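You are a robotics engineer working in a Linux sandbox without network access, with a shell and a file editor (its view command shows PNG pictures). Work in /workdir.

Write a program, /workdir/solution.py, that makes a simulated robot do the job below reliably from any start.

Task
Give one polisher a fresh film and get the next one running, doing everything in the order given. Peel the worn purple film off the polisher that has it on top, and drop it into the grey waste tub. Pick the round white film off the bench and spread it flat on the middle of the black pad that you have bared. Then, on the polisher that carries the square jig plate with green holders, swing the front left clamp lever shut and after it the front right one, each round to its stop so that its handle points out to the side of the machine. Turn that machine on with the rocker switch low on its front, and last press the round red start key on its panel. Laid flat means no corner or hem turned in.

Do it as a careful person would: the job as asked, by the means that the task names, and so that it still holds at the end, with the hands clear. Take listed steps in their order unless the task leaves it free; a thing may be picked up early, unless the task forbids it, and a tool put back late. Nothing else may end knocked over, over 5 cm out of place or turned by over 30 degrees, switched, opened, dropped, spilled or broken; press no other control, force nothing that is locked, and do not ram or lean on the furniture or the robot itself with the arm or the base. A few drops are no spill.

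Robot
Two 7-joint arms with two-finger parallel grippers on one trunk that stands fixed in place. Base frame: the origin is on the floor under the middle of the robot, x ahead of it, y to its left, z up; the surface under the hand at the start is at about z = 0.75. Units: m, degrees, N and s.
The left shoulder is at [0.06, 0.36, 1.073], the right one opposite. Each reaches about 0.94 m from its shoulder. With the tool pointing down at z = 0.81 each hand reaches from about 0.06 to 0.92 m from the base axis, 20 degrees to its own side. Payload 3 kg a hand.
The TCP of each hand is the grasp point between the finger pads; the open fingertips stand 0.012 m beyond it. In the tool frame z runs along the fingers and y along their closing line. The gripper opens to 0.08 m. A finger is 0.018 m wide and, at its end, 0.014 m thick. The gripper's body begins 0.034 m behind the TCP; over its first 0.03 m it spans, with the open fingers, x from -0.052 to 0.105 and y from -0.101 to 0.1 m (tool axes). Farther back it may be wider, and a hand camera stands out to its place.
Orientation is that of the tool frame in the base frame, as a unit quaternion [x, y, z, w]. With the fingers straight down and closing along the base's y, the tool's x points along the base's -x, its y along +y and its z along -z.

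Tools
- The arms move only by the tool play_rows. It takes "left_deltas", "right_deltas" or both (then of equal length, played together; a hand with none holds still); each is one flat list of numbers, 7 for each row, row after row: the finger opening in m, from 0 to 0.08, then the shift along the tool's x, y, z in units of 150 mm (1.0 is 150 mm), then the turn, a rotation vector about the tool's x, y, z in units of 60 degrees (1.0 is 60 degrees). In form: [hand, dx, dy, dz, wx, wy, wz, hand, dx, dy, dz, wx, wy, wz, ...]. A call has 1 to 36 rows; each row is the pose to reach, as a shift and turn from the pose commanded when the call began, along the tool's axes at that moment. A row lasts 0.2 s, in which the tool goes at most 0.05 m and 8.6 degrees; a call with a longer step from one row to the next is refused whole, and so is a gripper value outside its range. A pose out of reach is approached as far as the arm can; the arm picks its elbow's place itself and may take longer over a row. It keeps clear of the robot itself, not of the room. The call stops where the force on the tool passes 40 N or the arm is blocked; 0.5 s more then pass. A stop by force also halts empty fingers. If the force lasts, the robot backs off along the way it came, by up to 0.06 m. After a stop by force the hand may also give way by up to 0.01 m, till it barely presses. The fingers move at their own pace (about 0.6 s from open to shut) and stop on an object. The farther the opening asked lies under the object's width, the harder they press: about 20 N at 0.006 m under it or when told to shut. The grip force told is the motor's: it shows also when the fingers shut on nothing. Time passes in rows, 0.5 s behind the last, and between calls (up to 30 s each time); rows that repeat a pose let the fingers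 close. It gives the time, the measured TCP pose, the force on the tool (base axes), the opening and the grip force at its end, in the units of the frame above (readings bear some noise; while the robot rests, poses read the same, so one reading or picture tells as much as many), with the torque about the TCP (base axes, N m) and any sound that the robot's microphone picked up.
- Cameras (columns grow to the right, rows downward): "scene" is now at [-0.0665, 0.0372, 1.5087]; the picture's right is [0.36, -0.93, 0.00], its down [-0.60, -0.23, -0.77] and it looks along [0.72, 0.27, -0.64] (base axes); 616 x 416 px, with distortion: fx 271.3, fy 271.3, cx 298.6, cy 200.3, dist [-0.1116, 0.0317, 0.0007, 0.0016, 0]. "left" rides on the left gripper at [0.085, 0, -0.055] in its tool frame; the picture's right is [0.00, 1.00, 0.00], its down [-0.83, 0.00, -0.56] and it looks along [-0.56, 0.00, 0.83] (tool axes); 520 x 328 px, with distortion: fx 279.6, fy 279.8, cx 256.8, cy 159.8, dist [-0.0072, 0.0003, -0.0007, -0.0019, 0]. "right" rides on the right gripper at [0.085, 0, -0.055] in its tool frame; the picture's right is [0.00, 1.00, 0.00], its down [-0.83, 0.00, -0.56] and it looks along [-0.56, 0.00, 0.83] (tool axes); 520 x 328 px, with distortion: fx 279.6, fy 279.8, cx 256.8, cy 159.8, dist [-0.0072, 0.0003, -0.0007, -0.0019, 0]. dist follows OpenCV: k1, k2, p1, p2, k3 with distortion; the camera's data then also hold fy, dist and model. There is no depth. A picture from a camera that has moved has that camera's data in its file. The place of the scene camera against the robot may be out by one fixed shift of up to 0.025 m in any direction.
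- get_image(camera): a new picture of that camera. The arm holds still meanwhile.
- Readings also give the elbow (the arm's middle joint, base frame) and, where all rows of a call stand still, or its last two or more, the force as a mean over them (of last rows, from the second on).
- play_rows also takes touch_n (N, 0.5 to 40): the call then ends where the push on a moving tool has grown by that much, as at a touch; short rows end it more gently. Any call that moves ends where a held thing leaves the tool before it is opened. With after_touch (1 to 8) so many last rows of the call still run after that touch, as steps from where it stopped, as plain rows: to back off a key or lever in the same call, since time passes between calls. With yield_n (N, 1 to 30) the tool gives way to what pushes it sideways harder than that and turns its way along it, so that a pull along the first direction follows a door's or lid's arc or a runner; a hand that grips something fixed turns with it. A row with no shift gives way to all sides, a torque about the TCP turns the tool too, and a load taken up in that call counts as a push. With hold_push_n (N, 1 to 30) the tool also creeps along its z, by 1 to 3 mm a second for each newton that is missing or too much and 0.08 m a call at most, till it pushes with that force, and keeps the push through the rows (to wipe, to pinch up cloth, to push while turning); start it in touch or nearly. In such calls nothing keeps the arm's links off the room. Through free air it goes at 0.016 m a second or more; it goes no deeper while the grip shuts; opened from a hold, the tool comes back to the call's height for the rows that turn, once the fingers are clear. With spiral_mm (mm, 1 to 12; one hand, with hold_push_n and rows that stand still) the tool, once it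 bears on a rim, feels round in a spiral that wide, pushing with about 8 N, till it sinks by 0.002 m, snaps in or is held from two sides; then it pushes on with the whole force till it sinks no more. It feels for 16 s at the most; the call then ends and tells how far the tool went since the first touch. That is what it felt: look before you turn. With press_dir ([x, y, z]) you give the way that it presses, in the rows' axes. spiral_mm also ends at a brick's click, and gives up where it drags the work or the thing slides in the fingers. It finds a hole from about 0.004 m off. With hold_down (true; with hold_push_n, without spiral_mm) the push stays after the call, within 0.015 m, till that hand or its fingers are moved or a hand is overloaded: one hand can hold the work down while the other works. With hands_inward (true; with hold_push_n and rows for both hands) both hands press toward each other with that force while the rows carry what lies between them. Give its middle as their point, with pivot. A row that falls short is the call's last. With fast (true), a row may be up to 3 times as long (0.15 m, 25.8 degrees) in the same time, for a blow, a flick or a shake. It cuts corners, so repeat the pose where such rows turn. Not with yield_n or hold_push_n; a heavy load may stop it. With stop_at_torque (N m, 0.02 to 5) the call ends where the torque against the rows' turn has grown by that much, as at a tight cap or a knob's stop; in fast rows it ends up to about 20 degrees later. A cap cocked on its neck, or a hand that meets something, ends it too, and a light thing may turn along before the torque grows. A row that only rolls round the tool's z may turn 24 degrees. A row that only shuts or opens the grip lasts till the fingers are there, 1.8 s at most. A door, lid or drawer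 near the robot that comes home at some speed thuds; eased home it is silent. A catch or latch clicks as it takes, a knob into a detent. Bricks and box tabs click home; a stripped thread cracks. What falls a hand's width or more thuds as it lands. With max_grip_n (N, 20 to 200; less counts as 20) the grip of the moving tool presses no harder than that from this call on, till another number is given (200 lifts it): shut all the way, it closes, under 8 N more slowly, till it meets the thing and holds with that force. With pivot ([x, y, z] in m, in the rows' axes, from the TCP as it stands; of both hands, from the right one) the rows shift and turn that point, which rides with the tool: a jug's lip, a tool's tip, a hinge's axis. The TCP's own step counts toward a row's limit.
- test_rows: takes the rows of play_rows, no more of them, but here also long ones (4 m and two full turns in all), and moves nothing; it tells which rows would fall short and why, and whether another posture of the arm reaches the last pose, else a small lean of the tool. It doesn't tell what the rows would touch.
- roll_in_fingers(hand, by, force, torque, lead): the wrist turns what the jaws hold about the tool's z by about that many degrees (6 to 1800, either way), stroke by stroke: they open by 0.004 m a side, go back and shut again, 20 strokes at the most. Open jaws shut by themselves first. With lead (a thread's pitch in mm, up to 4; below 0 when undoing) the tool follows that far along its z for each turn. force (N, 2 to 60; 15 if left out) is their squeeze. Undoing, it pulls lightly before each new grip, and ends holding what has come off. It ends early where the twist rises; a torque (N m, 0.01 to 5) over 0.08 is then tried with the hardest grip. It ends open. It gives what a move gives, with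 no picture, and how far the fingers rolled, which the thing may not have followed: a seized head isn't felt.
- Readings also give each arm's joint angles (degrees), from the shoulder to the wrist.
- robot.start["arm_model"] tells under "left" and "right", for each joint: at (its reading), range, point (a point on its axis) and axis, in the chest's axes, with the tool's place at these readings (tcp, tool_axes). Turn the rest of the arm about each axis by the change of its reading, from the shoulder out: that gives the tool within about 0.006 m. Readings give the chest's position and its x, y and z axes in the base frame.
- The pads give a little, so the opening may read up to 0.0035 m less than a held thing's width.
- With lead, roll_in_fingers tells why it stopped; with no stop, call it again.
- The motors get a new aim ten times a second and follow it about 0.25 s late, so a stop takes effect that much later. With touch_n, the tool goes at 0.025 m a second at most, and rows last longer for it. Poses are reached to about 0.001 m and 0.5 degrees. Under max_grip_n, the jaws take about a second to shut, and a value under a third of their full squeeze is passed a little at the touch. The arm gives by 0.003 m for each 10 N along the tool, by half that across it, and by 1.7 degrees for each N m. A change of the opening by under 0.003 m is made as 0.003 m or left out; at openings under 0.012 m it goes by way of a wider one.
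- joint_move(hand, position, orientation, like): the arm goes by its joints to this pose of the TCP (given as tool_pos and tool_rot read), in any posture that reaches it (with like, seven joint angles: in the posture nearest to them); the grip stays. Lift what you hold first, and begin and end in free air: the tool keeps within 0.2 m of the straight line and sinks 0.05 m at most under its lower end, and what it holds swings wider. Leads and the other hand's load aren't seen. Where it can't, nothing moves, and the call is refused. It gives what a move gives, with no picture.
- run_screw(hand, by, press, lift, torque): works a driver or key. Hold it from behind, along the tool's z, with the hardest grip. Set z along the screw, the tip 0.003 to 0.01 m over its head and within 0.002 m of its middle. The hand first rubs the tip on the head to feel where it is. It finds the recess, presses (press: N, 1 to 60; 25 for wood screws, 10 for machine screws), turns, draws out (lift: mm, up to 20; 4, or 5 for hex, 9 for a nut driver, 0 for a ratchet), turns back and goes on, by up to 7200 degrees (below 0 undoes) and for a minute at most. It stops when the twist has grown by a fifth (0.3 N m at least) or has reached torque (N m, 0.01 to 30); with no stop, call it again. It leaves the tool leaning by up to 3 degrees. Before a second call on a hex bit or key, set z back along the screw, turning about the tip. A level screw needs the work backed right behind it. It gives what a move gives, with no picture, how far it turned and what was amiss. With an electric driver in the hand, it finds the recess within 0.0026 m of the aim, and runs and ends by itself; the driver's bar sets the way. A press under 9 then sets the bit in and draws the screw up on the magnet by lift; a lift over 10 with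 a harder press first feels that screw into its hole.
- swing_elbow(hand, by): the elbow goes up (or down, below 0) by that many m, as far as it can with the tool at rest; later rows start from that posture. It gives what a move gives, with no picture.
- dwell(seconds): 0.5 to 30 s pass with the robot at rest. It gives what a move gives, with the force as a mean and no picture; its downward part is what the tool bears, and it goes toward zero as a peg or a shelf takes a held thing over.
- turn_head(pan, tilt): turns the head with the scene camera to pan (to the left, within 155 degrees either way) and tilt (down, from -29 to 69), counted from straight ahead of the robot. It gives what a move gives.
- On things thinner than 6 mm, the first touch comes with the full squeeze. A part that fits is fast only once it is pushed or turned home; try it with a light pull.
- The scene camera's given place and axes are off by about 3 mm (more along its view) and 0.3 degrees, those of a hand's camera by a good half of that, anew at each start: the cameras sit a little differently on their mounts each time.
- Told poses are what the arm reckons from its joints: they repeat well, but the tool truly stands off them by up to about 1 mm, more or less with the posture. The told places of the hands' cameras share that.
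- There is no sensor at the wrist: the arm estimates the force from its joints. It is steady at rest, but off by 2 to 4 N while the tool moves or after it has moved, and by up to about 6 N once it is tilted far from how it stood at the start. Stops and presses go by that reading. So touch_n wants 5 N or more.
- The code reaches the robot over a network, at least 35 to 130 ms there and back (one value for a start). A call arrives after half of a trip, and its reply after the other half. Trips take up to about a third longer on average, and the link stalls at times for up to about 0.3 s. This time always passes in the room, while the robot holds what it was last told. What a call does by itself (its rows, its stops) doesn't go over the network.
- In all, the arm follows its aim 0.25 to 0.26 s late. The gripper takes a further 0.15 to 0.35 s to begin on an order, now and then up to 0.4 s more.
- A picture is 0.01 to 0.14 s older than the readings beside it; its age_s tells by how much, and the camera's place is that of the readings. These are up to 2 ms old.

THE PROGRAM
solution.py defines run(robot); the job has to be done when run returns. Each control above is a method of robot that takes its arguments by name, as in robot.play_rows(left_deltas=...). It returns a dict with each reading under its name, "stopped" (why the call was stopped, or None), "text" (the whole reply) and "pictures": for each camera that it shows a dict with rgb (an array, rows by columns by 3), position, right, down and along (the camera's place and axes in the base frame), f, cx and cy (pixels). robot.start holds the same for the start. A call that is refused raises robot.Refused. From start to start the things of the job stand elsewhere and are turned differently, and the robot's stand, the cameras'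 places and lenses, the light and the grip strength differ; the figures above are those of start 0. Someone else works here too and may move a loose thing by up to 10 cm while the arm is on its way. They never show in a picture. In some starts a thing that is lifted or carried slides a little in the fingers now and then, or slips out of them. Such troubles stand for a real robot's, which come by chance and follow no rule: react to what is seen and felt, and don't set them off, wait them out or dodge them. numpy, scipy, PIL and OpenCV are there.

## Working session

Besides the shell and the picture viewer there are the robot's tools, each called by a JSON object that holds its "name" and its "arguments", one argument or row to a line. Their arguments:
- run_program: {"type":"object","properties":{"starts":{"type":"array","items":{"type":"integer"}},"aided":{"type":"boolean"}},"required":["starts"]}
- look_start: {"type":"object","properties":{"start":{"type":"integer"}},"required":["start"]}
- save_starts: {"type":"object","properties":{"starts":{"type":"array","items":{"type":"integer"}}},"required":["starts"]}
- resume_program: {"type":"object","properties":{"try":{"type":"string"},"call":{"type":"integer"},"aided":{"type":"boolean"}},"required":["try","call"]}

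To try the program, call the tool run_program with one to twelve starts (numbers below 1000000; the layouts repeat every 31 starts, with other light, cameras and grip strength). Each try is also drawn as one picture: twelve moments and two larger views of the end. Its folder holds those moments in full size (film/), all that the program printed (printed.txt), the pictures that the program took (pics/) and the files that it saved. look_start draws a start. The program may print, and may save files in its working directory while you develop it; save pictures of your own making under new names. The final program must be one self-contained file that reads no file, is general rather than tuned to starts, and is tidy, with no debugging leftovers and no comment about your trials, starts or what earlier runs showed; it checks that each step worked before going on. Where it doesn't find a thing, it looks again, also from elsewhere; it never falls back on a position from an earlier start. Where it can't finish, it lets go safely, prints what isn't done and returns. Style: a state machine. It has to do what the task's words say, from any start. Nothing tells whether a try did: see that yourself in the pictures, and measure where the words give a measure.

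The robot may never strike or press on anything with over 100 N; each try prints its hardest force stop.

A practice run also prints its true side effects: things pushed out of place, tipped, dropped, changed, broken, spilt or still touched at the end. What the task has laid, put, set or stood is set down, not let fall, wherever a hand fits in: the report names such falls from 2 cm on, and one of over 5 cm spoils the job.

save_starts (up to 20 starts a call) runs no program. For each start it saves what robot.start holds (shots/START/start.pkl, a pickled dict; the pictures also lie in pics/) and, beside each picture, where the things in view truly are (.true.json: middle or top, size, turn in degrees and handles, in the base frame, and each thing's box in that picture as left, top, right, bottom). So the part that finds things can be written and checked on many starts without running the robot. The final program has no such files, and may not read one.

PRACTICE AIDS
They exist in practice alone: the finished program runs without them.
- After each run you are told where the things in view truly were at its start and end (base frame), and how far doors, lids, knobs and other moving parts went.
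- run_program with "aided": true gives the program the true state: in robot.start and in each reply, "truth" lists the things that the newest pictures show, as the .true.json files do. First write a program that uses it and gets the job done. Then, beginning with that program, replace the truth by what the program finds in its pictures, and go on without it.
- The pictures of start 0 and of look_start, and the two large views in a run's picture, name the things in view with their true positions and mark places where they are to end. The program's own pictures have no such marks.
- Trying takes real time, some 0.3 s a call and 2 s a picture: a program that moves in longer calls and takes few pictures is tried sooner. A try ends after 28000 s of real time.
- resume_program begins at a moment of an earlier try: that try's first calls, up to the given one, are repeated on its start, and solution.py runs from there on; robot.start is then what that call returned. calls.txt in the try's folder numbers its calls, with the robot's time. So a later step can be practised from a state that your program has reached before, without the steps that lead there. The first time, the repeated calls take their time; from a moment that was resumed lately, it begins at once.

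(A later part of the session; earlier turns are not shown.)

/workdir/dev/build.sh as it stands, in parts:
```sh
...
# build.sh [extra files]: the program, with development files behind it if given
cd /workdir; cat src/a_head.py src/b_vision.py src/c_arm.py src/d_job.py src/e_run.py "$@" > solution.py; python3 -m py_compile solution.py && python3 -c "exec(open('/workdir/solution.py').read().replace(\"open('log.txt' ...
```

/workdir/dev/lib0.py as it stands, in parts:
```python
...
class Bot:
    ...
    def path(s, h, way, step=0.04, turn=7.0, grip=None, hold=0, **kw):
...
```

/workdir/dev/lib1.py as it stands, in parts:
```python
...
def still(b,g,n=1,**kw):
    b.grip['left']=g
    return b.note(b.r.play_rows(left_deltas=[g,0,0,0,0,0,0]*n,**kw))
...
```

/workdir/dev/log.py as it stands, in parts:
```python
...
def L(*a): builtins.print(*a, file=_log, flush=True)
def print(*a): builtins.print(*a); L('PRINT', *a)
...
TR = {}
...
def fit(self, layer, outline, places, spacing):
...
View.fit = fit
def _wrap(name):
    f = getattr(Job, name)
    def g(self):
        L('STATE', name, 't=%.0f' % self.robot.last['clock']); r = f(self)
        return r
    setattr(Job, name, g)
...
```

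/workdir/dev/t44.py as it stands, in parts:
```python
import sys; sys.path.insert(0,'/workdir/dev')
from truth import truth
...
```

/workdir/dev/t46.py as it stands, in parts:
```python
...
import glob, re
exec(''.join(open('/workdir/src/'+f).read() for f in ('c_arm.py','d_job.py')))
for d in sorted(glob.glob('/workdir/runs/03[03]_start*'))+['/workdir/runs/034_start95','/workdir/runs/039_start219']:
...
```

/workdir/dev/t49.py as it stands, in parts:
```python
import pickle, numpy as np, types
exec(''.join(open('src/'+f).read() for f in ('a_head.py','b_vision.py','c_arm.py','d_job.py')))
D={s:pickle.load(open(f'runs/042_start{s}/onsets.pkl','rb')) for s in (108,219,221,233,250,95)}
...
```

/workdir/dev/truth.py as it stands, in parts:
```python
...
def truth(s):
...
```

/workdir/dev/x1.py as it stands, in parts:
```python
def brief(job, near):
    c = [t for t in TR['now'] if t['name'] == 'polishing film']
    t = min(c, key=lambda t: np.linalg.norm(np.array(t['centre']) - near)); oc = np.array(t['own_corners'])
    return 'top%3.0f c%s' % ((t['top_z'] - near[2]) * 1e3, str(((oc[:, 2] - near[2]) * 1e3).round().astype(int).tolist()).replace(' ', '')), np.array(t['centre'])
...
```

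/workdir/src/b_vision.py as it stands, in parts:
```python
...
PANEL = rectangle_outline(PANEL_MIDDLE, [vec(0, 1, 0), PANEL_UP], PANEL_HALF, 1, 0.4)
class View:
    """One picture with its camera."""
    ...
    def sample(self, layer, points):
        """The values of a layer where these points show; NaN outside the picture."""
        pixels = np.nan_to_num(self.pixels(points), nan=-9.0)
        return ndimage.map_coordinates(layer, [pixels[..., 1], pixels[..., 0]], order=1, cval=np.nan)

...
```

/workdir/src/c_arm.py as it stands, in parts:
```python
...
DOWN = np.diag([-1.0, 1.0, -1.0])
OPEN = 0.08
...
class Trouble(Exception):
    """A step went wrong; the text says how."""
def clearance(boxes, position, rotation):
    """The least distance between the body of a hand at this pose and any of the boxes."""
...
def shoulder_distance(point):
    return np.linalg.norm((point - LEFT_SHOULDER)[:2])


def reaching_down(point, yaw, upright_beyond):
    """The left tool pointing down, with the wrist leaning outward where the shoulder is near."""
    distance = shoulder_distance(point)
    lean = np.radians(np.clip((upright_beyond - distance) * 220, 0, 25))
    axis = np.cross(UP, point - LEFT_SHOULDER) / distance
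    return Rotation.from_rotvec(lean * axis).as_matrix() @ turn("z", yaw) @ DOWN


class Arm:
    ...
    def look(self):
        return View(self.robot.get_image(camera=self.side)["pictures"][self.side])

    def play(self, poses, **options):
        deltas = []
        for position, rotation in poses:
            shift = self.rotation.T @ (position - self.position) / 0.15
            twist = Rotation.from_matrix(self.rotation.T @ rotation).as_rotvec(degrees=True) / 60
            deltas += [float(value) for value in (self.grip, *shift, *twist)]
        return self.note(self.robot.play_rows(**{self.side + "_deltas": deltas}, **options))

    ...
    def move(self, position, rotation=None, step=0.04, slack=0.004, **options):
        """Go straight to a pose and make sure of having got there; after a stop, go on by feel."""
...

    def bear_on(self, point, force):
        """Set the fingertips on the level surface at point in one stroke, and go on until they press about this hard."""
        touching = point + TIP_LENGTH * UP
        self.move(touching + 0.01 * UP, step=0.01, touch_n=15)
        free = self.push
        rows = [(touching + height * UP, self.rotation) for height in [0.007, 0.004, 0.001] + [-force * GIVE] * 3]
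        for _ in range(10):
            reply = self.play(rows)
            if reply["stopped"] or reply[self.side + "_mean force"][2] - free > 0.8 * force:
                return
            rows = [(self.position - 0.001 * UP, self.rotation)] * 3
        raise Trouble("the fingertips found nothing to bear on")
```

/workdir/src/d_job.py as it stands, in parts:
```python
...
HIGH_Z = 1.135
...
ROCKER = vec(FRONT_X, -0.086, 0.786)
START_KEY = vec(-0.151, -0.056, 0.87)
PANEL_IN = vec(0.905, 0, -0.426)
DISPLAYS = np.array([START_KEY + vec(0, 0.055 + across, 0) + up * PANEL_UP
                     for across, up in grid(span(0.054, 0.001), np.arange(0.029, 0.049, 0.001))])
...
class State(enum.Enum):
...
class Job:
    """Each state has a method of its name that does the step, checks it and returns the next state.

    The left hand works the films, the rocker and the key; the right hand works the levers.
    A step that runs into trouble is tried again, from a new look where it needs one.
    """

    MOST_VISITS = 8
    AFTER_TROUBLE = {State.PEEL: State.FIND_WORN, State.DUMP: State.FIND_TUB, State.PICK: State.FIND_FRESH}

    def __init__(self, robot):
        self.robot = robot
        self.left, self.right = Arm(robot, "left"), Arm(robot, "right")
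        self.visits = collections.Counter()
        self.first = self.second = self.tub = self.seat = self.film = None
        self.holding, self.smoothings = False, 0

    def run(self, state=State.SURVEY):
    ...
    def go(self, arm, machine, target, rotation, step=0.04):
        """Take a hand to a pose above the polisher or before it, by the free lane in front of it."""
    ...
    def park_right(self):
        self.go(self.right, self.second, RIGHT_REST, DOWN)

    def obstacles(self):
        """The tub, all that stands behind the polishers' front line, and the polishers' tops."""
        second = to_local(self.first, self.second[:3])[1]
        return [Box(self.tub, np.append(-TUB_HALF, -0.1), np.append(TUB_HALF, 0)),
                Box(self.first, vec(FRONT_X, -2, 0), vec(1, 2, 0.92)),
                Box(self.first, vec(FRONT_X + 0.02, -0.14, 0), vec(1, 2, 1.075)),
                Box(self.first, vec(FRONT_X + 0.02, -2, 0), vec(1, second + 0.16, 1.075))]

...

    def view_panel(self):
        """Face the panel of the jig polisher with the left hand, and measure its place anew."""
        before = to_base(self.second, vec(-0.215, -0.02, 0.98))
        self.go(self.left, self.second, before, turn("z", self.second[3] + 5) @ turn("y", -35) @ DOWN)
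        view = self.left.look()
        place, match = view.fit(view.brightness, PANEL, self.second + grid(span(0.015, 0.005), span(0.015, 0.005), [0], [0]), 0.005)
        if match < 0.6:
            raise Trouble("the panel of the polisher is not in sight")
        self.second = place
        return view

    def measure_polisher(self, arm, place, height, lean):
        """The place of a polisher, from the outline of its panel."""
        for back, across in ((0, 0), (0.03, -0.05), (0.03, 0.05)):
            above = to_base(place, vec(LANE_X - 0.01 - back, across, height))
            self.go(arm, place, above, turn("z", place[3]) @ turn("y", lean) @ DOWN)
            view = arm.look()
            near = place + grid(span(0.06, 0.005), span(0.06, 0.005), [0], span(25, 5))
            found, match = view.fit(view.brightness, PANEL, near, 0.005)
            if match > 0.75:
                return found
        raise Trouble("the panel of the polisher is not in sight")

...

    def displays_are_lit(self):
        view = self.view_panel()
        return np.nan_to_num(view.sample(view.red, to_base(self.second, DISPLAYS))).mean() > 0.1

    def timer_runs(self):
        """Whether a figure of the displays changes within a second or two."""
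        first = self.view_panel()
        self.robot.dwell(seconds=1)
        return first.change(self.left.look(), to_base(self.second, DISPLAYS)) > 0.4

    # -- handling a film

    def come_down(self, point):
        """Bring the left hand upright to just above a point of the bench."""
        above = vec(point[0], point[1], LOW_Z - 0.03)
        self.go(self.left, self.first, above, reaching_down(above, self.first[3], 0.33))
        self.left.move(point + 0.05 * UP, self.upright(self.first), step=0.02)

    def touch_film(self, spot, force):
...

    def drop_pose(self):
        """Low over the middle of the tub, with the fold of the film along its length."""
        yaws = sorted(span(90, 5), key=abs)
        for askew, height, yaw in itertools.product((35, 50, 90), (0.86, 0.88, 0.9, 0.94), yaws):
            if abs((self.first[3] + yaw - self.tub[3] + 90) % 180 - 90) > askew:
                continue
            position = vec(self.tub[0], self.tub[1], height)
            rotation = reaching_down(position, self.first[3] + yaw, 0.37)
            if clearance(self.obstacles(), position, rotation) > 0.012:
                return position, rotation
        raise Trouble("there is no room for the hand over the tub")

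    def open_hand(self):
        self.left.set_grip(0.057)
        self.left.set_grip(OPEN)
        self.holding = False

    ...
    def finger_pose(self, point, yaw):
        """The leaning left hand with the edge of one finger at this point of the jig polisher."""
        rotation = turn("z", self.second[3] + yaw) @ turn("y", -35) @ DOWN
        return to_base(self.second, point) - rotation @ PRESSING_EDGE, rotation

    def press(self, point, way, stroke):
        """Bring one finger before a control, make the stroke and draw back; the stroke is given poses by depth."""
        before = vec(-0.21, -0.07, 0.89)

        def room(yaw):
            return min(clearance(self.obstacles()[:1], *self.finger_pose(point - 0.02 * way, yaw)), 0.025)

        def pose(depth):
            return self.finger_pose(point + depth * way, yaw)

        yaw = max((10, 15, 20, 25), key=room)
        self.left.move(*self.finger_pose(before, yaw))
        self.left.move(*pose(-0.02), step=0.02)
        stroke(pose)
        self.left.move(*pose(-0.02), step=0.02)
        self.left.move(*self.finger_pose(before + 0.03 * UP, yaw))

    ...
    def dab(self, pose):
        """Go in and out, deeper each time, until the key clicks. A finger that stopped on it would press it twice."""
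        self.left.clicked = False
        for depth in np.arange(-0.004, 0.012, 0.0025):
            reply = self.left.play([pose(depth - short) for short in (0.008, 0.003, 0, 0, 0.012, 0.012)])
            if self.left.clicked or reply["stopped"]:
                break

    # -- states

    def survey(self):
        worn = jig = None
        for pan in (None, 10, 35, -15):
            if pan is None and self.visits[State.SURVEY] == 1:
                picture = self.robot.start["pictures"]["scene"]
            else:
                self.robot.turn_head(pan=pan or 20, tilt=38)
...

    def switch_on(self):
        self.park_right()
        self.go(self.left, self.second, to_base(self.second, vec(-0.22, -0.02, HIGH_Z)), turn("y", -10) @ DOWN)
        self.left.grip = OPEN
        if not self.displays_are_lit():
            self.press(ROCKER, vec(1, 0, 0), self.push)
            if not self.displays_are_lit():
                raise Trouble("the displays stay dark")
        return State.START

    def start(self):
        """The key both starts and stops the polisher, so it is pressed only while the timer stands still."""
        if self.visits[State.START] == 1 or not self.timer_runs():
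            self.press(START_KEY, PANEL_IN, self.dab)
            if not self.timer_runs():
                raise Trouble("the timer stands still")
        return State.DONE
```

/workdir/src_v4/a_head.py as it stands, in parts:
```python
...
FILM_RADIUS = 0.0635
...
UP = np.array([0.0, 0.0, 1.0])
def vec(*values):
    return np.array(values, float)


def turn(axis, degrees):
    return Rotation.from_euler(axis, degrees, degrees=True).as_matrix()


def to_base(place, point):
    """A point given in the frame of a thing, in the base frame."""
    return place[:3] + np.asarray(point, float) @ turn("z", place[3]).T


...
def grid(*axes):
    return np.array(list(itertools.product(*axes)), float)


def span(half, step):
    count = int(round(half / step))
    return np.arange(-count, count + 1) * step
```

```bash
cd /workdir && python3 - <<'EOF'
s=open('src/d_job.py').read()
old=s[s.index('    def press(self, point, way, stroke):'):s.index('    # -- states')]
new='''    def press(self, point, way):
        """Press a control with one finger and draw back. The push is steady, since a rebound would press it twice."""
        ready, before = point - 0.015 * way, vec(-0.21, -0.07, 0.89)

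        def room(yaw):
            return min(clearance(self.obstacles()[:1], *self.finger_pose(ready, yaw)), 0.025)

        yaw = max((10, 15, 20, 25), key=room)
        self.left.move(*self.finger_pose(before, yaw))
        self.left.move(*self.finger_pose(ready, yaw), step=0.02)
        self.left.push_along(turn("z", self.second[3]) @ way, 12)
        self.left.move(*self.finger_pose(ready, yaw), step=0.02)
        self.left.move(*self.finger_pose(before + 0.03 * UP, yaw))

'''
s=s.replace(old,new)
s=s.replace("self.press(ROCKER, vec(1, 0, 0), self.push)","self.press(ROCKER, vec(1, 0, 0))").replace("self.press(START_KEY, PANEL_IN, self.dab)","self.press(START_KEY, PANEL_IN)")
old=s[s.index('    def view_panel(self):'):s.index('    def measure_polisher')]
new='''    def view_displays(self):
        """Face the panel of the jig polisher with the left hand; gives the view and points all over its displays."""
        before = to_base(self.second, vec(-0.215, -0.02, 0.98))
        self.go(self.left, self.second, before, turn("z", self.second[3] + 5) @ turn("y", -35) @ DOWN)
        view = self.left.look()
        near = self.second + grid(span(0.02, 0.005), span(0.015, 0.005), [0], [0])
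        place, match = view.fit(view.brightness, PANEL, near, 0.005)
        if match < 0.6:
            raise Trouble("the panel of the polisher is not in sight")
        return view, to_base(place, DISPLAYS)

'''
s=s.replace(old,new)
old=s[s.index('    def displays_are_lit(self):'):s.index('    # -- handling a film')]
new='''    def displays_are_lit(self):
        view, points = self.view_displays()
        return np.nan_to_num(view.sample(view.red, points)).mean() > 0.1

    def timer_runs(self):
        view, points = self.view_displays()
        self.robot.dwell(seconds=1)
        return view.change(self.left.look(), points) > 0.5

'''
s=s.replace(old,new)
old=s[s.index('    def switch_on(self):'):]
new='''    def switch_on(self):
        self.park_right()
        self.left.grip = OPEN
        if self.visits[State.SWITCH_ON] > 1:
            self.second = self.measure_polisher(self.left, self.second, 1.08, 0)
        self.go(self.left, self.second, to_base(self.second, vec(-0.22, -0.02, HIGH_Z)), turn("y", -10) @ DOWN)
        if not self.displays_are_lit():
            self.press(ROCKER, vec(1, 0, 0))
            if not self.displays_are_lit():
                raise Trouble("the displays stay dark")
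        return State.START

    def start(self):
        """The key stops the polisher as well, so it is pressed again only while the timer stands still."""
        if self.visits[State.START] == 1 or not self.timer_runs():
            self.press(START_KEY, PANEL_IN)
            if not self.timer_runs():
                raise Trouble("the timer stands still")
        return State.DONE

'''
s=s.replace(old,new)
s=s.replace("AFTER_TROUBLE = {State.PEEL: State.FIND_WORN, State.DUMP: State.FIND_TUB, State.PICK: State.FIND_FRESH}",
"""AFTER_TROUBLE = {State.PEEL: State.FIND_WORN, State.DUMP: State.FIND_TUB,
                     State.PICK: State.FIND_FRESH, State.START: State.SWITCH_ON}""")
open('src/d_job.py','w').write(s)
s=open('src/c_arm.py').read()
s=s.replace('''    def bear_on(self''','''    def push_along(self, way, force):
        """Creep this way until the tool pushes with this force, and keep the push till the next move."""
        self.play([(self.position, self.rotation)] * 13,
                  hold_push_n=force, press_dir=(way @ self.rotation).tolist(), hold_down=True)

    def bear_on(self''')
open('src/c_arm.py','w').write(s)
s=open('dev/log.py').read()
s=s.replace("def _wrap(name):","""_change = View.change
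def change(self, other, points):
    c = _change(self, other, points)
    L('  CHANGE %.2f' % c, [t.get('now') for t in TR.get('now', []) if t['name'] == 'platen' and 'now' in t]); return c
View.change = change
def _wrap(name):""")
open('dev/log.py','w').write(s)
s=open('dev/brief.sh').read()
s=s.replace("\\|blocked'","\\|blocked\\|CHANGE'")
open('dev/brief.sh','w').write(s)
EOF
dev/build.sh dev/log.py; grep -n "STATE dump" -A12 runs/043_start101/log.txt | cut -c1-230 | head -30
```

```text
built
26:STATE dump t=28
27-   19 l n8  [0.3255, 0.1437, 1.09] F [-1.3, 0.6, 1.2] g 0.007 q [0, -41, 33, 146, 19, 76, 65]    film [0.324, 0.146, 1.077] top 1.104 c [-15, -7, -11, -17] o 0.48
28-   20 image left
29-  FIT TUB [ 0.3259  0.1444  0.85   76.4479] match 0.77 err [ 0.9 -0.6] yaw -0.6
30-   21 l n8  [0.3248, 0.1438, 0.9401] F [-1.1, 1.7, -0.3] g 0.007 q [0, -26, 43, 159, 23, 49, 66]    film [0.324, 0.146, 0.927] top 0.954 c [-15, -7, -11, -17] o 0.48
31-   22 l n1  [0.3249, 0.1433, 0.9401] F [-1.6, 2.3, 0.1] g 0.0566 q [0, -26, 43, 159, 23, 49, 66]    film [0.295, 0.141, 0.805] top 0.854 c [49, -12, -49, 9] o 0.58
32-   23 l n1  [0.3249, 0.1433, 0.9401] F [-1.5, 2.4, 0.2] g 0.0798 q [0, -26, 43, 159, 23, 49, 66]    film [0.292, 0.142, 0.803] top 0.854 c [51, -9, -48, 6] o 0.61
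33-   24 l n5  [0.3251, 0.1449, 1.0902] F [-1.3, 0.1, 0.0] g 0.0798 q [1, -41, 32, 146, 20, 76, 64]    film [0.292, 0.142, 0.803] top 0.854 c [51, -9, -48, 6] o 0.61
34-   25 l n8  [0.3748, 0.2732, 1.1194] F [-1.3, -0.9, -2.1] g 0.0798 q [2, -28, 8, 137, 7, 91, 8]    film [0.292, 0.142, 0.803] top 0.854 c [51, -9, -48, 6] o 0.61
35-   26 image left
36-  FIT TUB [ 0.3243  0.1433  0.85   76.4299] match 0.82 err [-0.7 -1.7] yaw -0.6
37-STATE find_fresh t=40
38-   27 l n3  [0.3752, 0.3374, 1.0795] F [-1.4, 0.1, -1.7] g 0.0798 q [0, -28, 3, 143, 2, 85, 1]    film [0.34, 0.4, 0.75] top 0.750 c [0, 0, 0, 0] o 1.00
```

View /workdir/runs/043_start101/film.png

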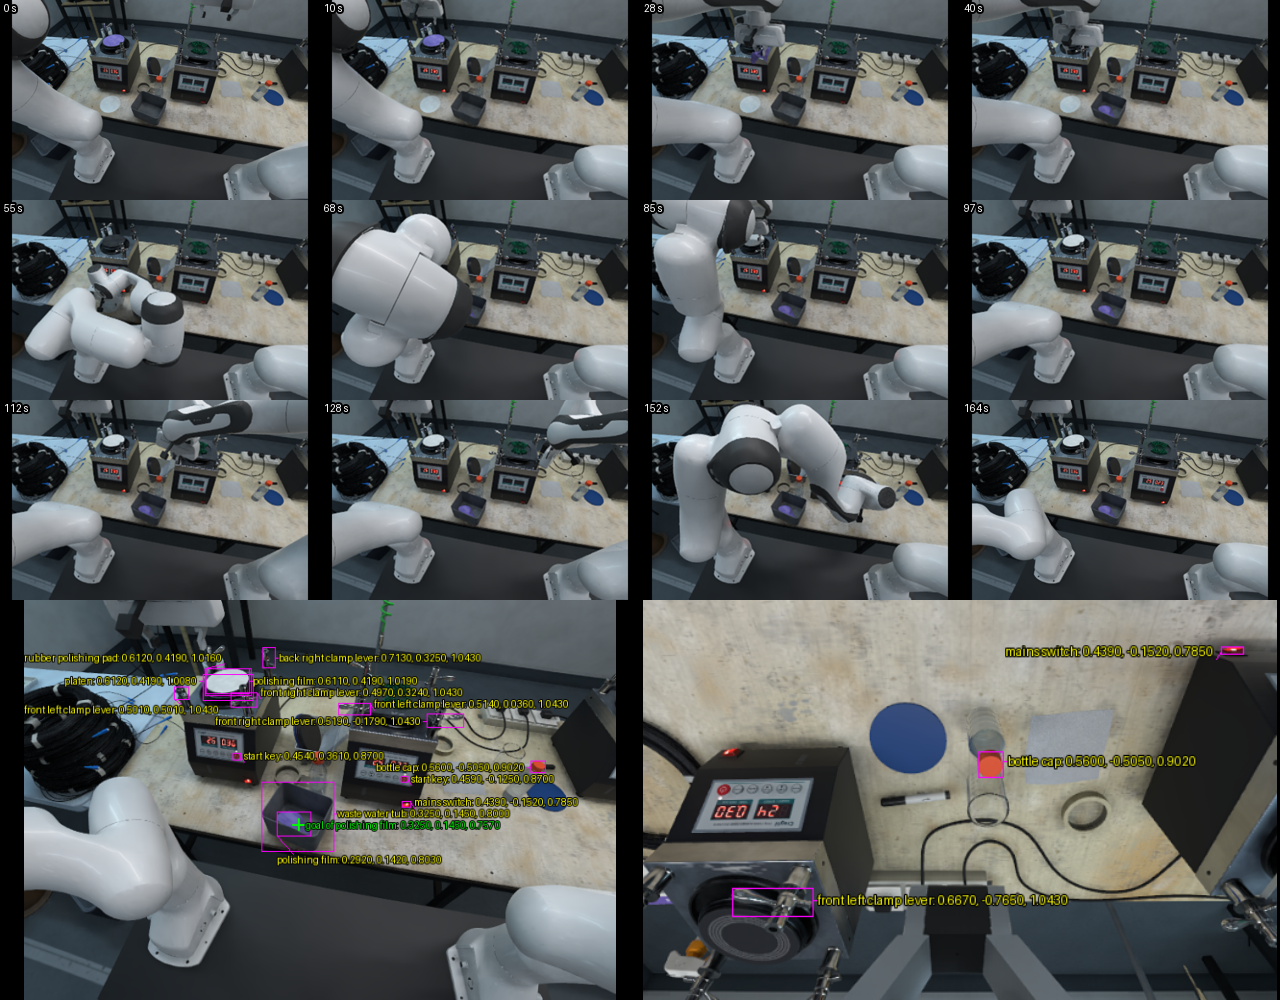

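```bash
cd /workdir && ls shots | head -80 | tr '\n' ' '; ls shots/8 shots/8/*; cat dev/truth.py | head -40
```

```text
0 1 10 102 11 12 13 14 15 16 17 18 19 2 20 200 201 202 203 204 205 206 207 208 209 21 210 211 212 213 214 215 216 217 218 219 22 220 221 222 223 224 225 226 227 228 229 23 230 231 232 233 234 235 236 237 238 239 24 240 241 242 243 244 245 246 247 248 249 25 250 251 252 253 254 255 256 257 258 26 shots/8/start.pkl

shots/8:
pics
start.pkl

shots/8/pics:
000_left.json
000_left.png
000_left.true.json
000_right.json
000_right.png
000_right.true.json
000_scene.json
000_scene.png
000_scene.true.json
import json, glob, numpy as np
def truth(s):
    T={}
    for c in ('scene','left','right'):
        d=json.load(open(f'/workdir/shots/{s}/pics/000_{c}.true.json'))
        for t in (d if isinstance(d,list) else d['things']):
            n=t['name']
            if n=='polishing film': n='purple' if t['centre'][2]>0.9 else 'white'
            T.setdefault(n,t)
    return T
if __name__=='__main__':
    import pickle
    for s in range(31):
        T=truth(s); st=pickle.load(open(f'/workdir/shots/{s}/start.pkl','rb'))
        p=np.array(T['purple']['centre']); w=np.array(T['white']['centre']) if 'white' in T else p*np.nan; t=T.get('waste water tub')
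        print(s,'seat',p[:2],'white-seat',(w-p)[:2].round(3),'tub-seat',(np.array(t['centre'])-p)[:2].round(3),'yaw',t['yaw'],'tub',t['centre'][:2],'L',np.round(st['left_tool_pos'],2),'R',np.round(st['right_tool_pos'],2),st['head pan, tilt'])
```

```bash
cd /workdir && cat > dev/t50.py <<'EOF'
import sys; sys.path.insert(0,'/workdir/dev')
from truth import truth
src=''.join(open('/workdir/src/'+f).read() for f in ('a_head.py','b_vision.py','c_arm.py','d_job.py'))
exec(src)
class J(Job):
    def __init__(s): pass
for s in range(31):
    T=truth(s); j=J(); p=np.array(T['purple']['centre']); t=T['waste water tub']
    j.first=vec(p[0]-0.007,p[1]-0.003,0,0); j.second=j.first+vec(0,-0.4915,0,0); j.tub=vec(t['centre'][0],t['centre'][1],0.85,t['yaw'])
    out=[]
    for height in (0.82,0.84,0.86,0.88,0.9,0.94):
        best=None
        for yaw in span(90,5):
            position=vec(j.tub[0],j.tub[1],height); rot=reaching_down(position,yaw,0.37)
            if clearance(j.obstacles(),position,rot)>0.012:
                a=abs((yaw-j.tub[3]+90)%180-90)
                if best is None or a<best[0]: best=(a,yaw)
        out.append('%3d/%3d'%best if best else '   -   ')
    pos,rot=j.drop_pose()
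    print('%2d'%s,'tub',(j.tub[:2]-p[:2]).round(3),'yaw %4d'%t['yaw'],'sh %.2f'%shoulder_distance(pos),' | '.join(out),'now',pos[2])
EOF
python3 dev/t50.py
```

```text
 0 tub [-0.284 -0.372] yaw  105 sh 0.52    -    |  40/-35 |  40/-35 |  40/-35 |   0/-75 |   0/-75 now 0.9
 1 tub [-0.307 -0.302] yaw  -83 sh 0.44    -    |   2/-85 |   2/-85 |   2/-85 |   2/-85 |   2/-85 now 0.86
 2 tub [-0.303 -0.336] yaw   88 sh 0.37    -    |   2/-90 |   2/-90 |   2/-90 |   2/-90 |   2/-90 now 0.86
 3 tub [-0.285 -0.219] yaw  -90 sh 0.42    -    |  50/-40 |  50/-40 |  50/-40 |   0/-90 |   0/-90 now 0.9
 4 tub [-0.309 -0.273] yaw  -88 sh 0.40    -    |   2/-90 |   2/-90 |   2/-90 |   2/-90 |   2/-90 now 0.86
 5 tub [-0.303 -0.355] yaw    3 sh 0.42    -    |   2/  5 |   2/  5 |   2/  5 |   2/  5 |   2/  5 now 0.86
 6 tub [-0.3  -0.44] yaw  -72 sh 0.55    -    |  12/-60 |  12/-60 |  12/-60 |   2/-70 |   2/-70 now 0.86
 7 tub [-0.292 -0.283] yaw  -10 sh 0.45    -    |   0/-10 |   0/-10 |   0/-10 |   0/-10 |   0/-10 now 0.86
 8 tub [-0.287 -0.274] yaw   77 sh 0.34    -    |  42/ 35 |  42/ 35 |  42/ 35 |  42/ 35 |   2/ 75 now 0.94
 9 tub [-0.291 -0.299] yaw   -6 sh 0.41    -    |   1/ -5 |   1/ -5 |   1/ -5 |   1/ -5 |   1/ -5 now 0.86
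10 tub [-0.287 -0.293] yaw  -78 sh 0.45    -    |  38/-40 |  38/-40 |  38/-40 |   2/-80 |   2/-80 now 0.9
11 tub [-0.299 -0.189] yaw   79 sh 0.38    -    |   6/ 85 |   6/ 85 |   6/ 85 |   1/ 80 |   1/ 80 now 0.86
12 tub [-0.287 -0.357] yaw   -3 sh 0.55    -    |   2/ -5 |   2/ -5 |   2/ -5 |   2/ -5 |   2/ -5 now 0.86
13 tub [-0.286 -0.172] yaw    1 sh 0.37    -    |   1/  0 |   1/  0 |   1/  0 |   1/  0 |   1/  0 now 0.86
14 tub [-0.301 -0.261] yaw   -3 sh 0.38    -    |   2/ -5 |   2/ -5 |   2/ -5 |   2/ -5 |   2/ -5 now 0.86
15 tub [-0.281 -0.312] yaw  -91 sh 0.47    -    |  54/ 35 |  54/ 35 |  54/ 35 |   1/-90 |   1/-90 now 0.9
16 tub [-0.291 -0.225] yaw   93 sh 0.40    -    |  42/-45 |  42/-45 |  42/-45 |   2/-85 |   2/-85 now 0.9
17 tub [-0.286 -0.264] yaw -172 sh 0.40    -    |   2/ 10 |   2/ 10 |   2/ 10 |   2/ 10 |   2/ 10 now 0.86
18 tub [-0.287 -0.282] yaw    4 sh 0.43    -    |   1/  5 |   1/  5 |   1/  5 |   1/  5 |   1/  5 now 0.86
19 tub [-0.293 -0.276] yaw  -65 sh 0.44    -    |  20/-45 |  20/-45 |  20/-45 |   0/-65 |   0/-65 now 0.86
20 tub [-0.292 -0.2  ] yaw  -17 sh 0.41    -    |   2/-15 |   2/-15 |   2/-15 |   2/-15 |   2/-15 now 0.86
21 tub [-0.293 -0.262] yaw  -70 sh 0.37    -    |  25/-45 |  25/-45 |  25/-45 |   0/-70 |   0/-70 now 0.86
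22 tub [-0.297 -0.285] yaw -104 sh 0.27    -    |    -    |  51/ 25 |  41/ 35 |  41/ 35 |   1/ 75 now 0.94
23 tub [-0.301 -0.22 ] yaw   89 sh 0.42    -    |   1/-90 |   1/-90 |   1/-90 |   1/-90 |   1/-90 now 0.86
24 tub [-0.287 -0.255] yaw  -92 sh 0.33    -    |  58/ 30 |  58/ 30 |  53/ 35 |  52/-40 |   2/-90 now 0.94
25 tub [-0.281 -0.285] yaw  -96 sh 0.43    -    |  49/ 35 |  49/ 35 |  49/ 35 |   1/ 85 |   1/ 85 now 0.9
26 tub [-0.302 -0.342] yaw   87 sh 0.46    -    |   2/ 85 |   2/ 85 |   2/ 85 |   2/ 85 |   2/ 85 now 0.86
27 tub [-0.296 -0.306] yaw  -74 sh 0.36    -    |  24/-50 |  24/-50 |  24/-50 |   1/-75 |   1/-75 now 0.86
28 tub [-0.306 -0.221] yaw  -92 sh 0.47    -    |   2/-90 |   2/-90 |   2/-90 |   2/-90 |   2/-90 now 0.86
29 tub [-0.306 -0.265] yaw  180 sh 0.32    -    |   0/  0 |   0/  0 |   0/  0 |   0/  0 |   0/  0 now 0.86
30 tub [-0.294 -0.36 ] yaw -117 sh 0.54    -    |  13/ 50 |  13/ 50 |  13/ 50 |   2/ 65 |   2/ 65 now 0.86
```

```bash
cd /workdir && python3 - <<'EOF'
s=open('src/d_job.py').read()
old=s[s.index('    def drop_pose(self):'):s.index('    def open_hand(self):')]
new='''    def drop_pose(self):
        """Over the middle of the tub, with the flaps of the film as deep between its long walls as the hand allows."""
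        def flaps(choice):
            height, yaw = choice
            askew = np.radians(self.first[3] + yaw - self.tub[3])
            return height - FILM_RADIUS * abs(np.cos(askew)) + 0.0001 * abs(yaw)

        for height, yaw in sorted(grid([0.86, 0.88, 0.9, 0.94], span(90, 5)), key=flaps):
            position = vec(self.tub[0], self.tub[1], height)
            rotation = reaching_down(position, self.first[3] + yaw, 0.37)
            if clearance(self.obstacles(), position, rotation) > 0.012:
                return position, rotation
        raise Trouble("there is no room for the hand over the tub")

'''
s=s.replace(old,new)
open('src/d_job.py','w').write(s)
EOF
sed -i "s/'now',pos\[2\])/'now',pos[2], round(np.degrees(np.arctan2(-rot[1,0],-rot[0,0]))))/" dev/t50.py; python3 dev/t50.py | cut -c1-42,100-; dev/build.sh dev/log.py
```

```text
 0 tub [-0.284 -0.372] yaw  105 sh 0.52   ow 0.86 -35
 1 tub [-0.307 -0.302] yaw  -83 sh 0.44   ow 0.86 -80
 2 tub [-0.303 -0.336] yaw   88 sh 0.37   ow 0.86 85
 3 tub [-0.285 -0.219] yaw  -90 sh 0.42   ow 0.86 -40
 4 tub [-0.309 -0.273] yaw  -88 sh 0.40   ow 0.86 -85
 5 tub [-0.303 -0.355] yaw    3 sh 0.42   ow 0.86 0
 6 tub [-0.3  -0.44] yaw  -72 sh 0.55    - 0.86 -60
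 7 tub [-0.292 -0.283] yaw  -10 sh 0.45   ow 0.86 -5
 8 tub [-0.287 -0.274] yaw   77 sh 0.34   ow 0.86 35
 9 tub [-0.291 -0.299] yaw   -6 sh 0.41   ow 0.86 0
10 tub [-0.287 -0.293] yaw  -78 sh 0.45   ow 0.86 -40
11 tub [-0.299 -0.189] yaw   79 sh 0.38   ow 0.86 85
12 tub [-0.287 -0.357] yaw   -3 sh 0.55   ow 0.86 0
13 tub [-0.286 -0.172] yaw    1 sh 0.37   ow 0.86 0
14 tub [-0.301 -0.261] yaw   -3 sh 0.38   ow 0.86 0
15 tub [-0.281 -0.312] yaw  -91 sh 0.47   ow 0.86 35
16 tub [-0.291 -0.225] yaw   93 sh 0.40   ow 0.86 -45
17 tub [-0.286 -0.264] yaw -172 sh 0.40   ow 0.86 5
18 tub [-0.287 -0.282] yaw    4 sh 0.43   ow 0.86 0
19 tub [-0.293 -0.276] yaw  -65 sh 0.44   ow 0.86 -45
20 tub [-0.292 -0.2  ] yaw  -17 sh 0.41   ow 0.86 -10
21 tub [-0.293 -0.262] yaw  -70 sh 0.37   ow 0.86 -45
22 tub [-0.297 -0.285] yaw -104 sh 0.27   ow 0.86 27
23 tub [-0.301 -0.22 ] yaw   89 sh 0.42   ow 0.86 85
24 tub [-0.287 -0.255] yaw  -92 sh 0.33   ow 0.86 30
25 tub [-0.281 -0.285] yaw  -96 sh 0.43   ow 0.86 35
26 tub [-0.302 -0.342] yaw   87 sh 0.46   ow 0.86 80
27 tub [-0.296 -0.306] yaw  -74 sh 0.36   ow 0.86 -50
28 tub [-0.306 -0.221] yaw  -92 sh 0.47   ow 0.86 85
29 tub [-0.306 -0.265] yaw  180 sh 0.32   ow 0.86 1
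30 tub [-0.294 -0.36 ] yaw -117 sh 0.54   ow 0.86 50
built
```

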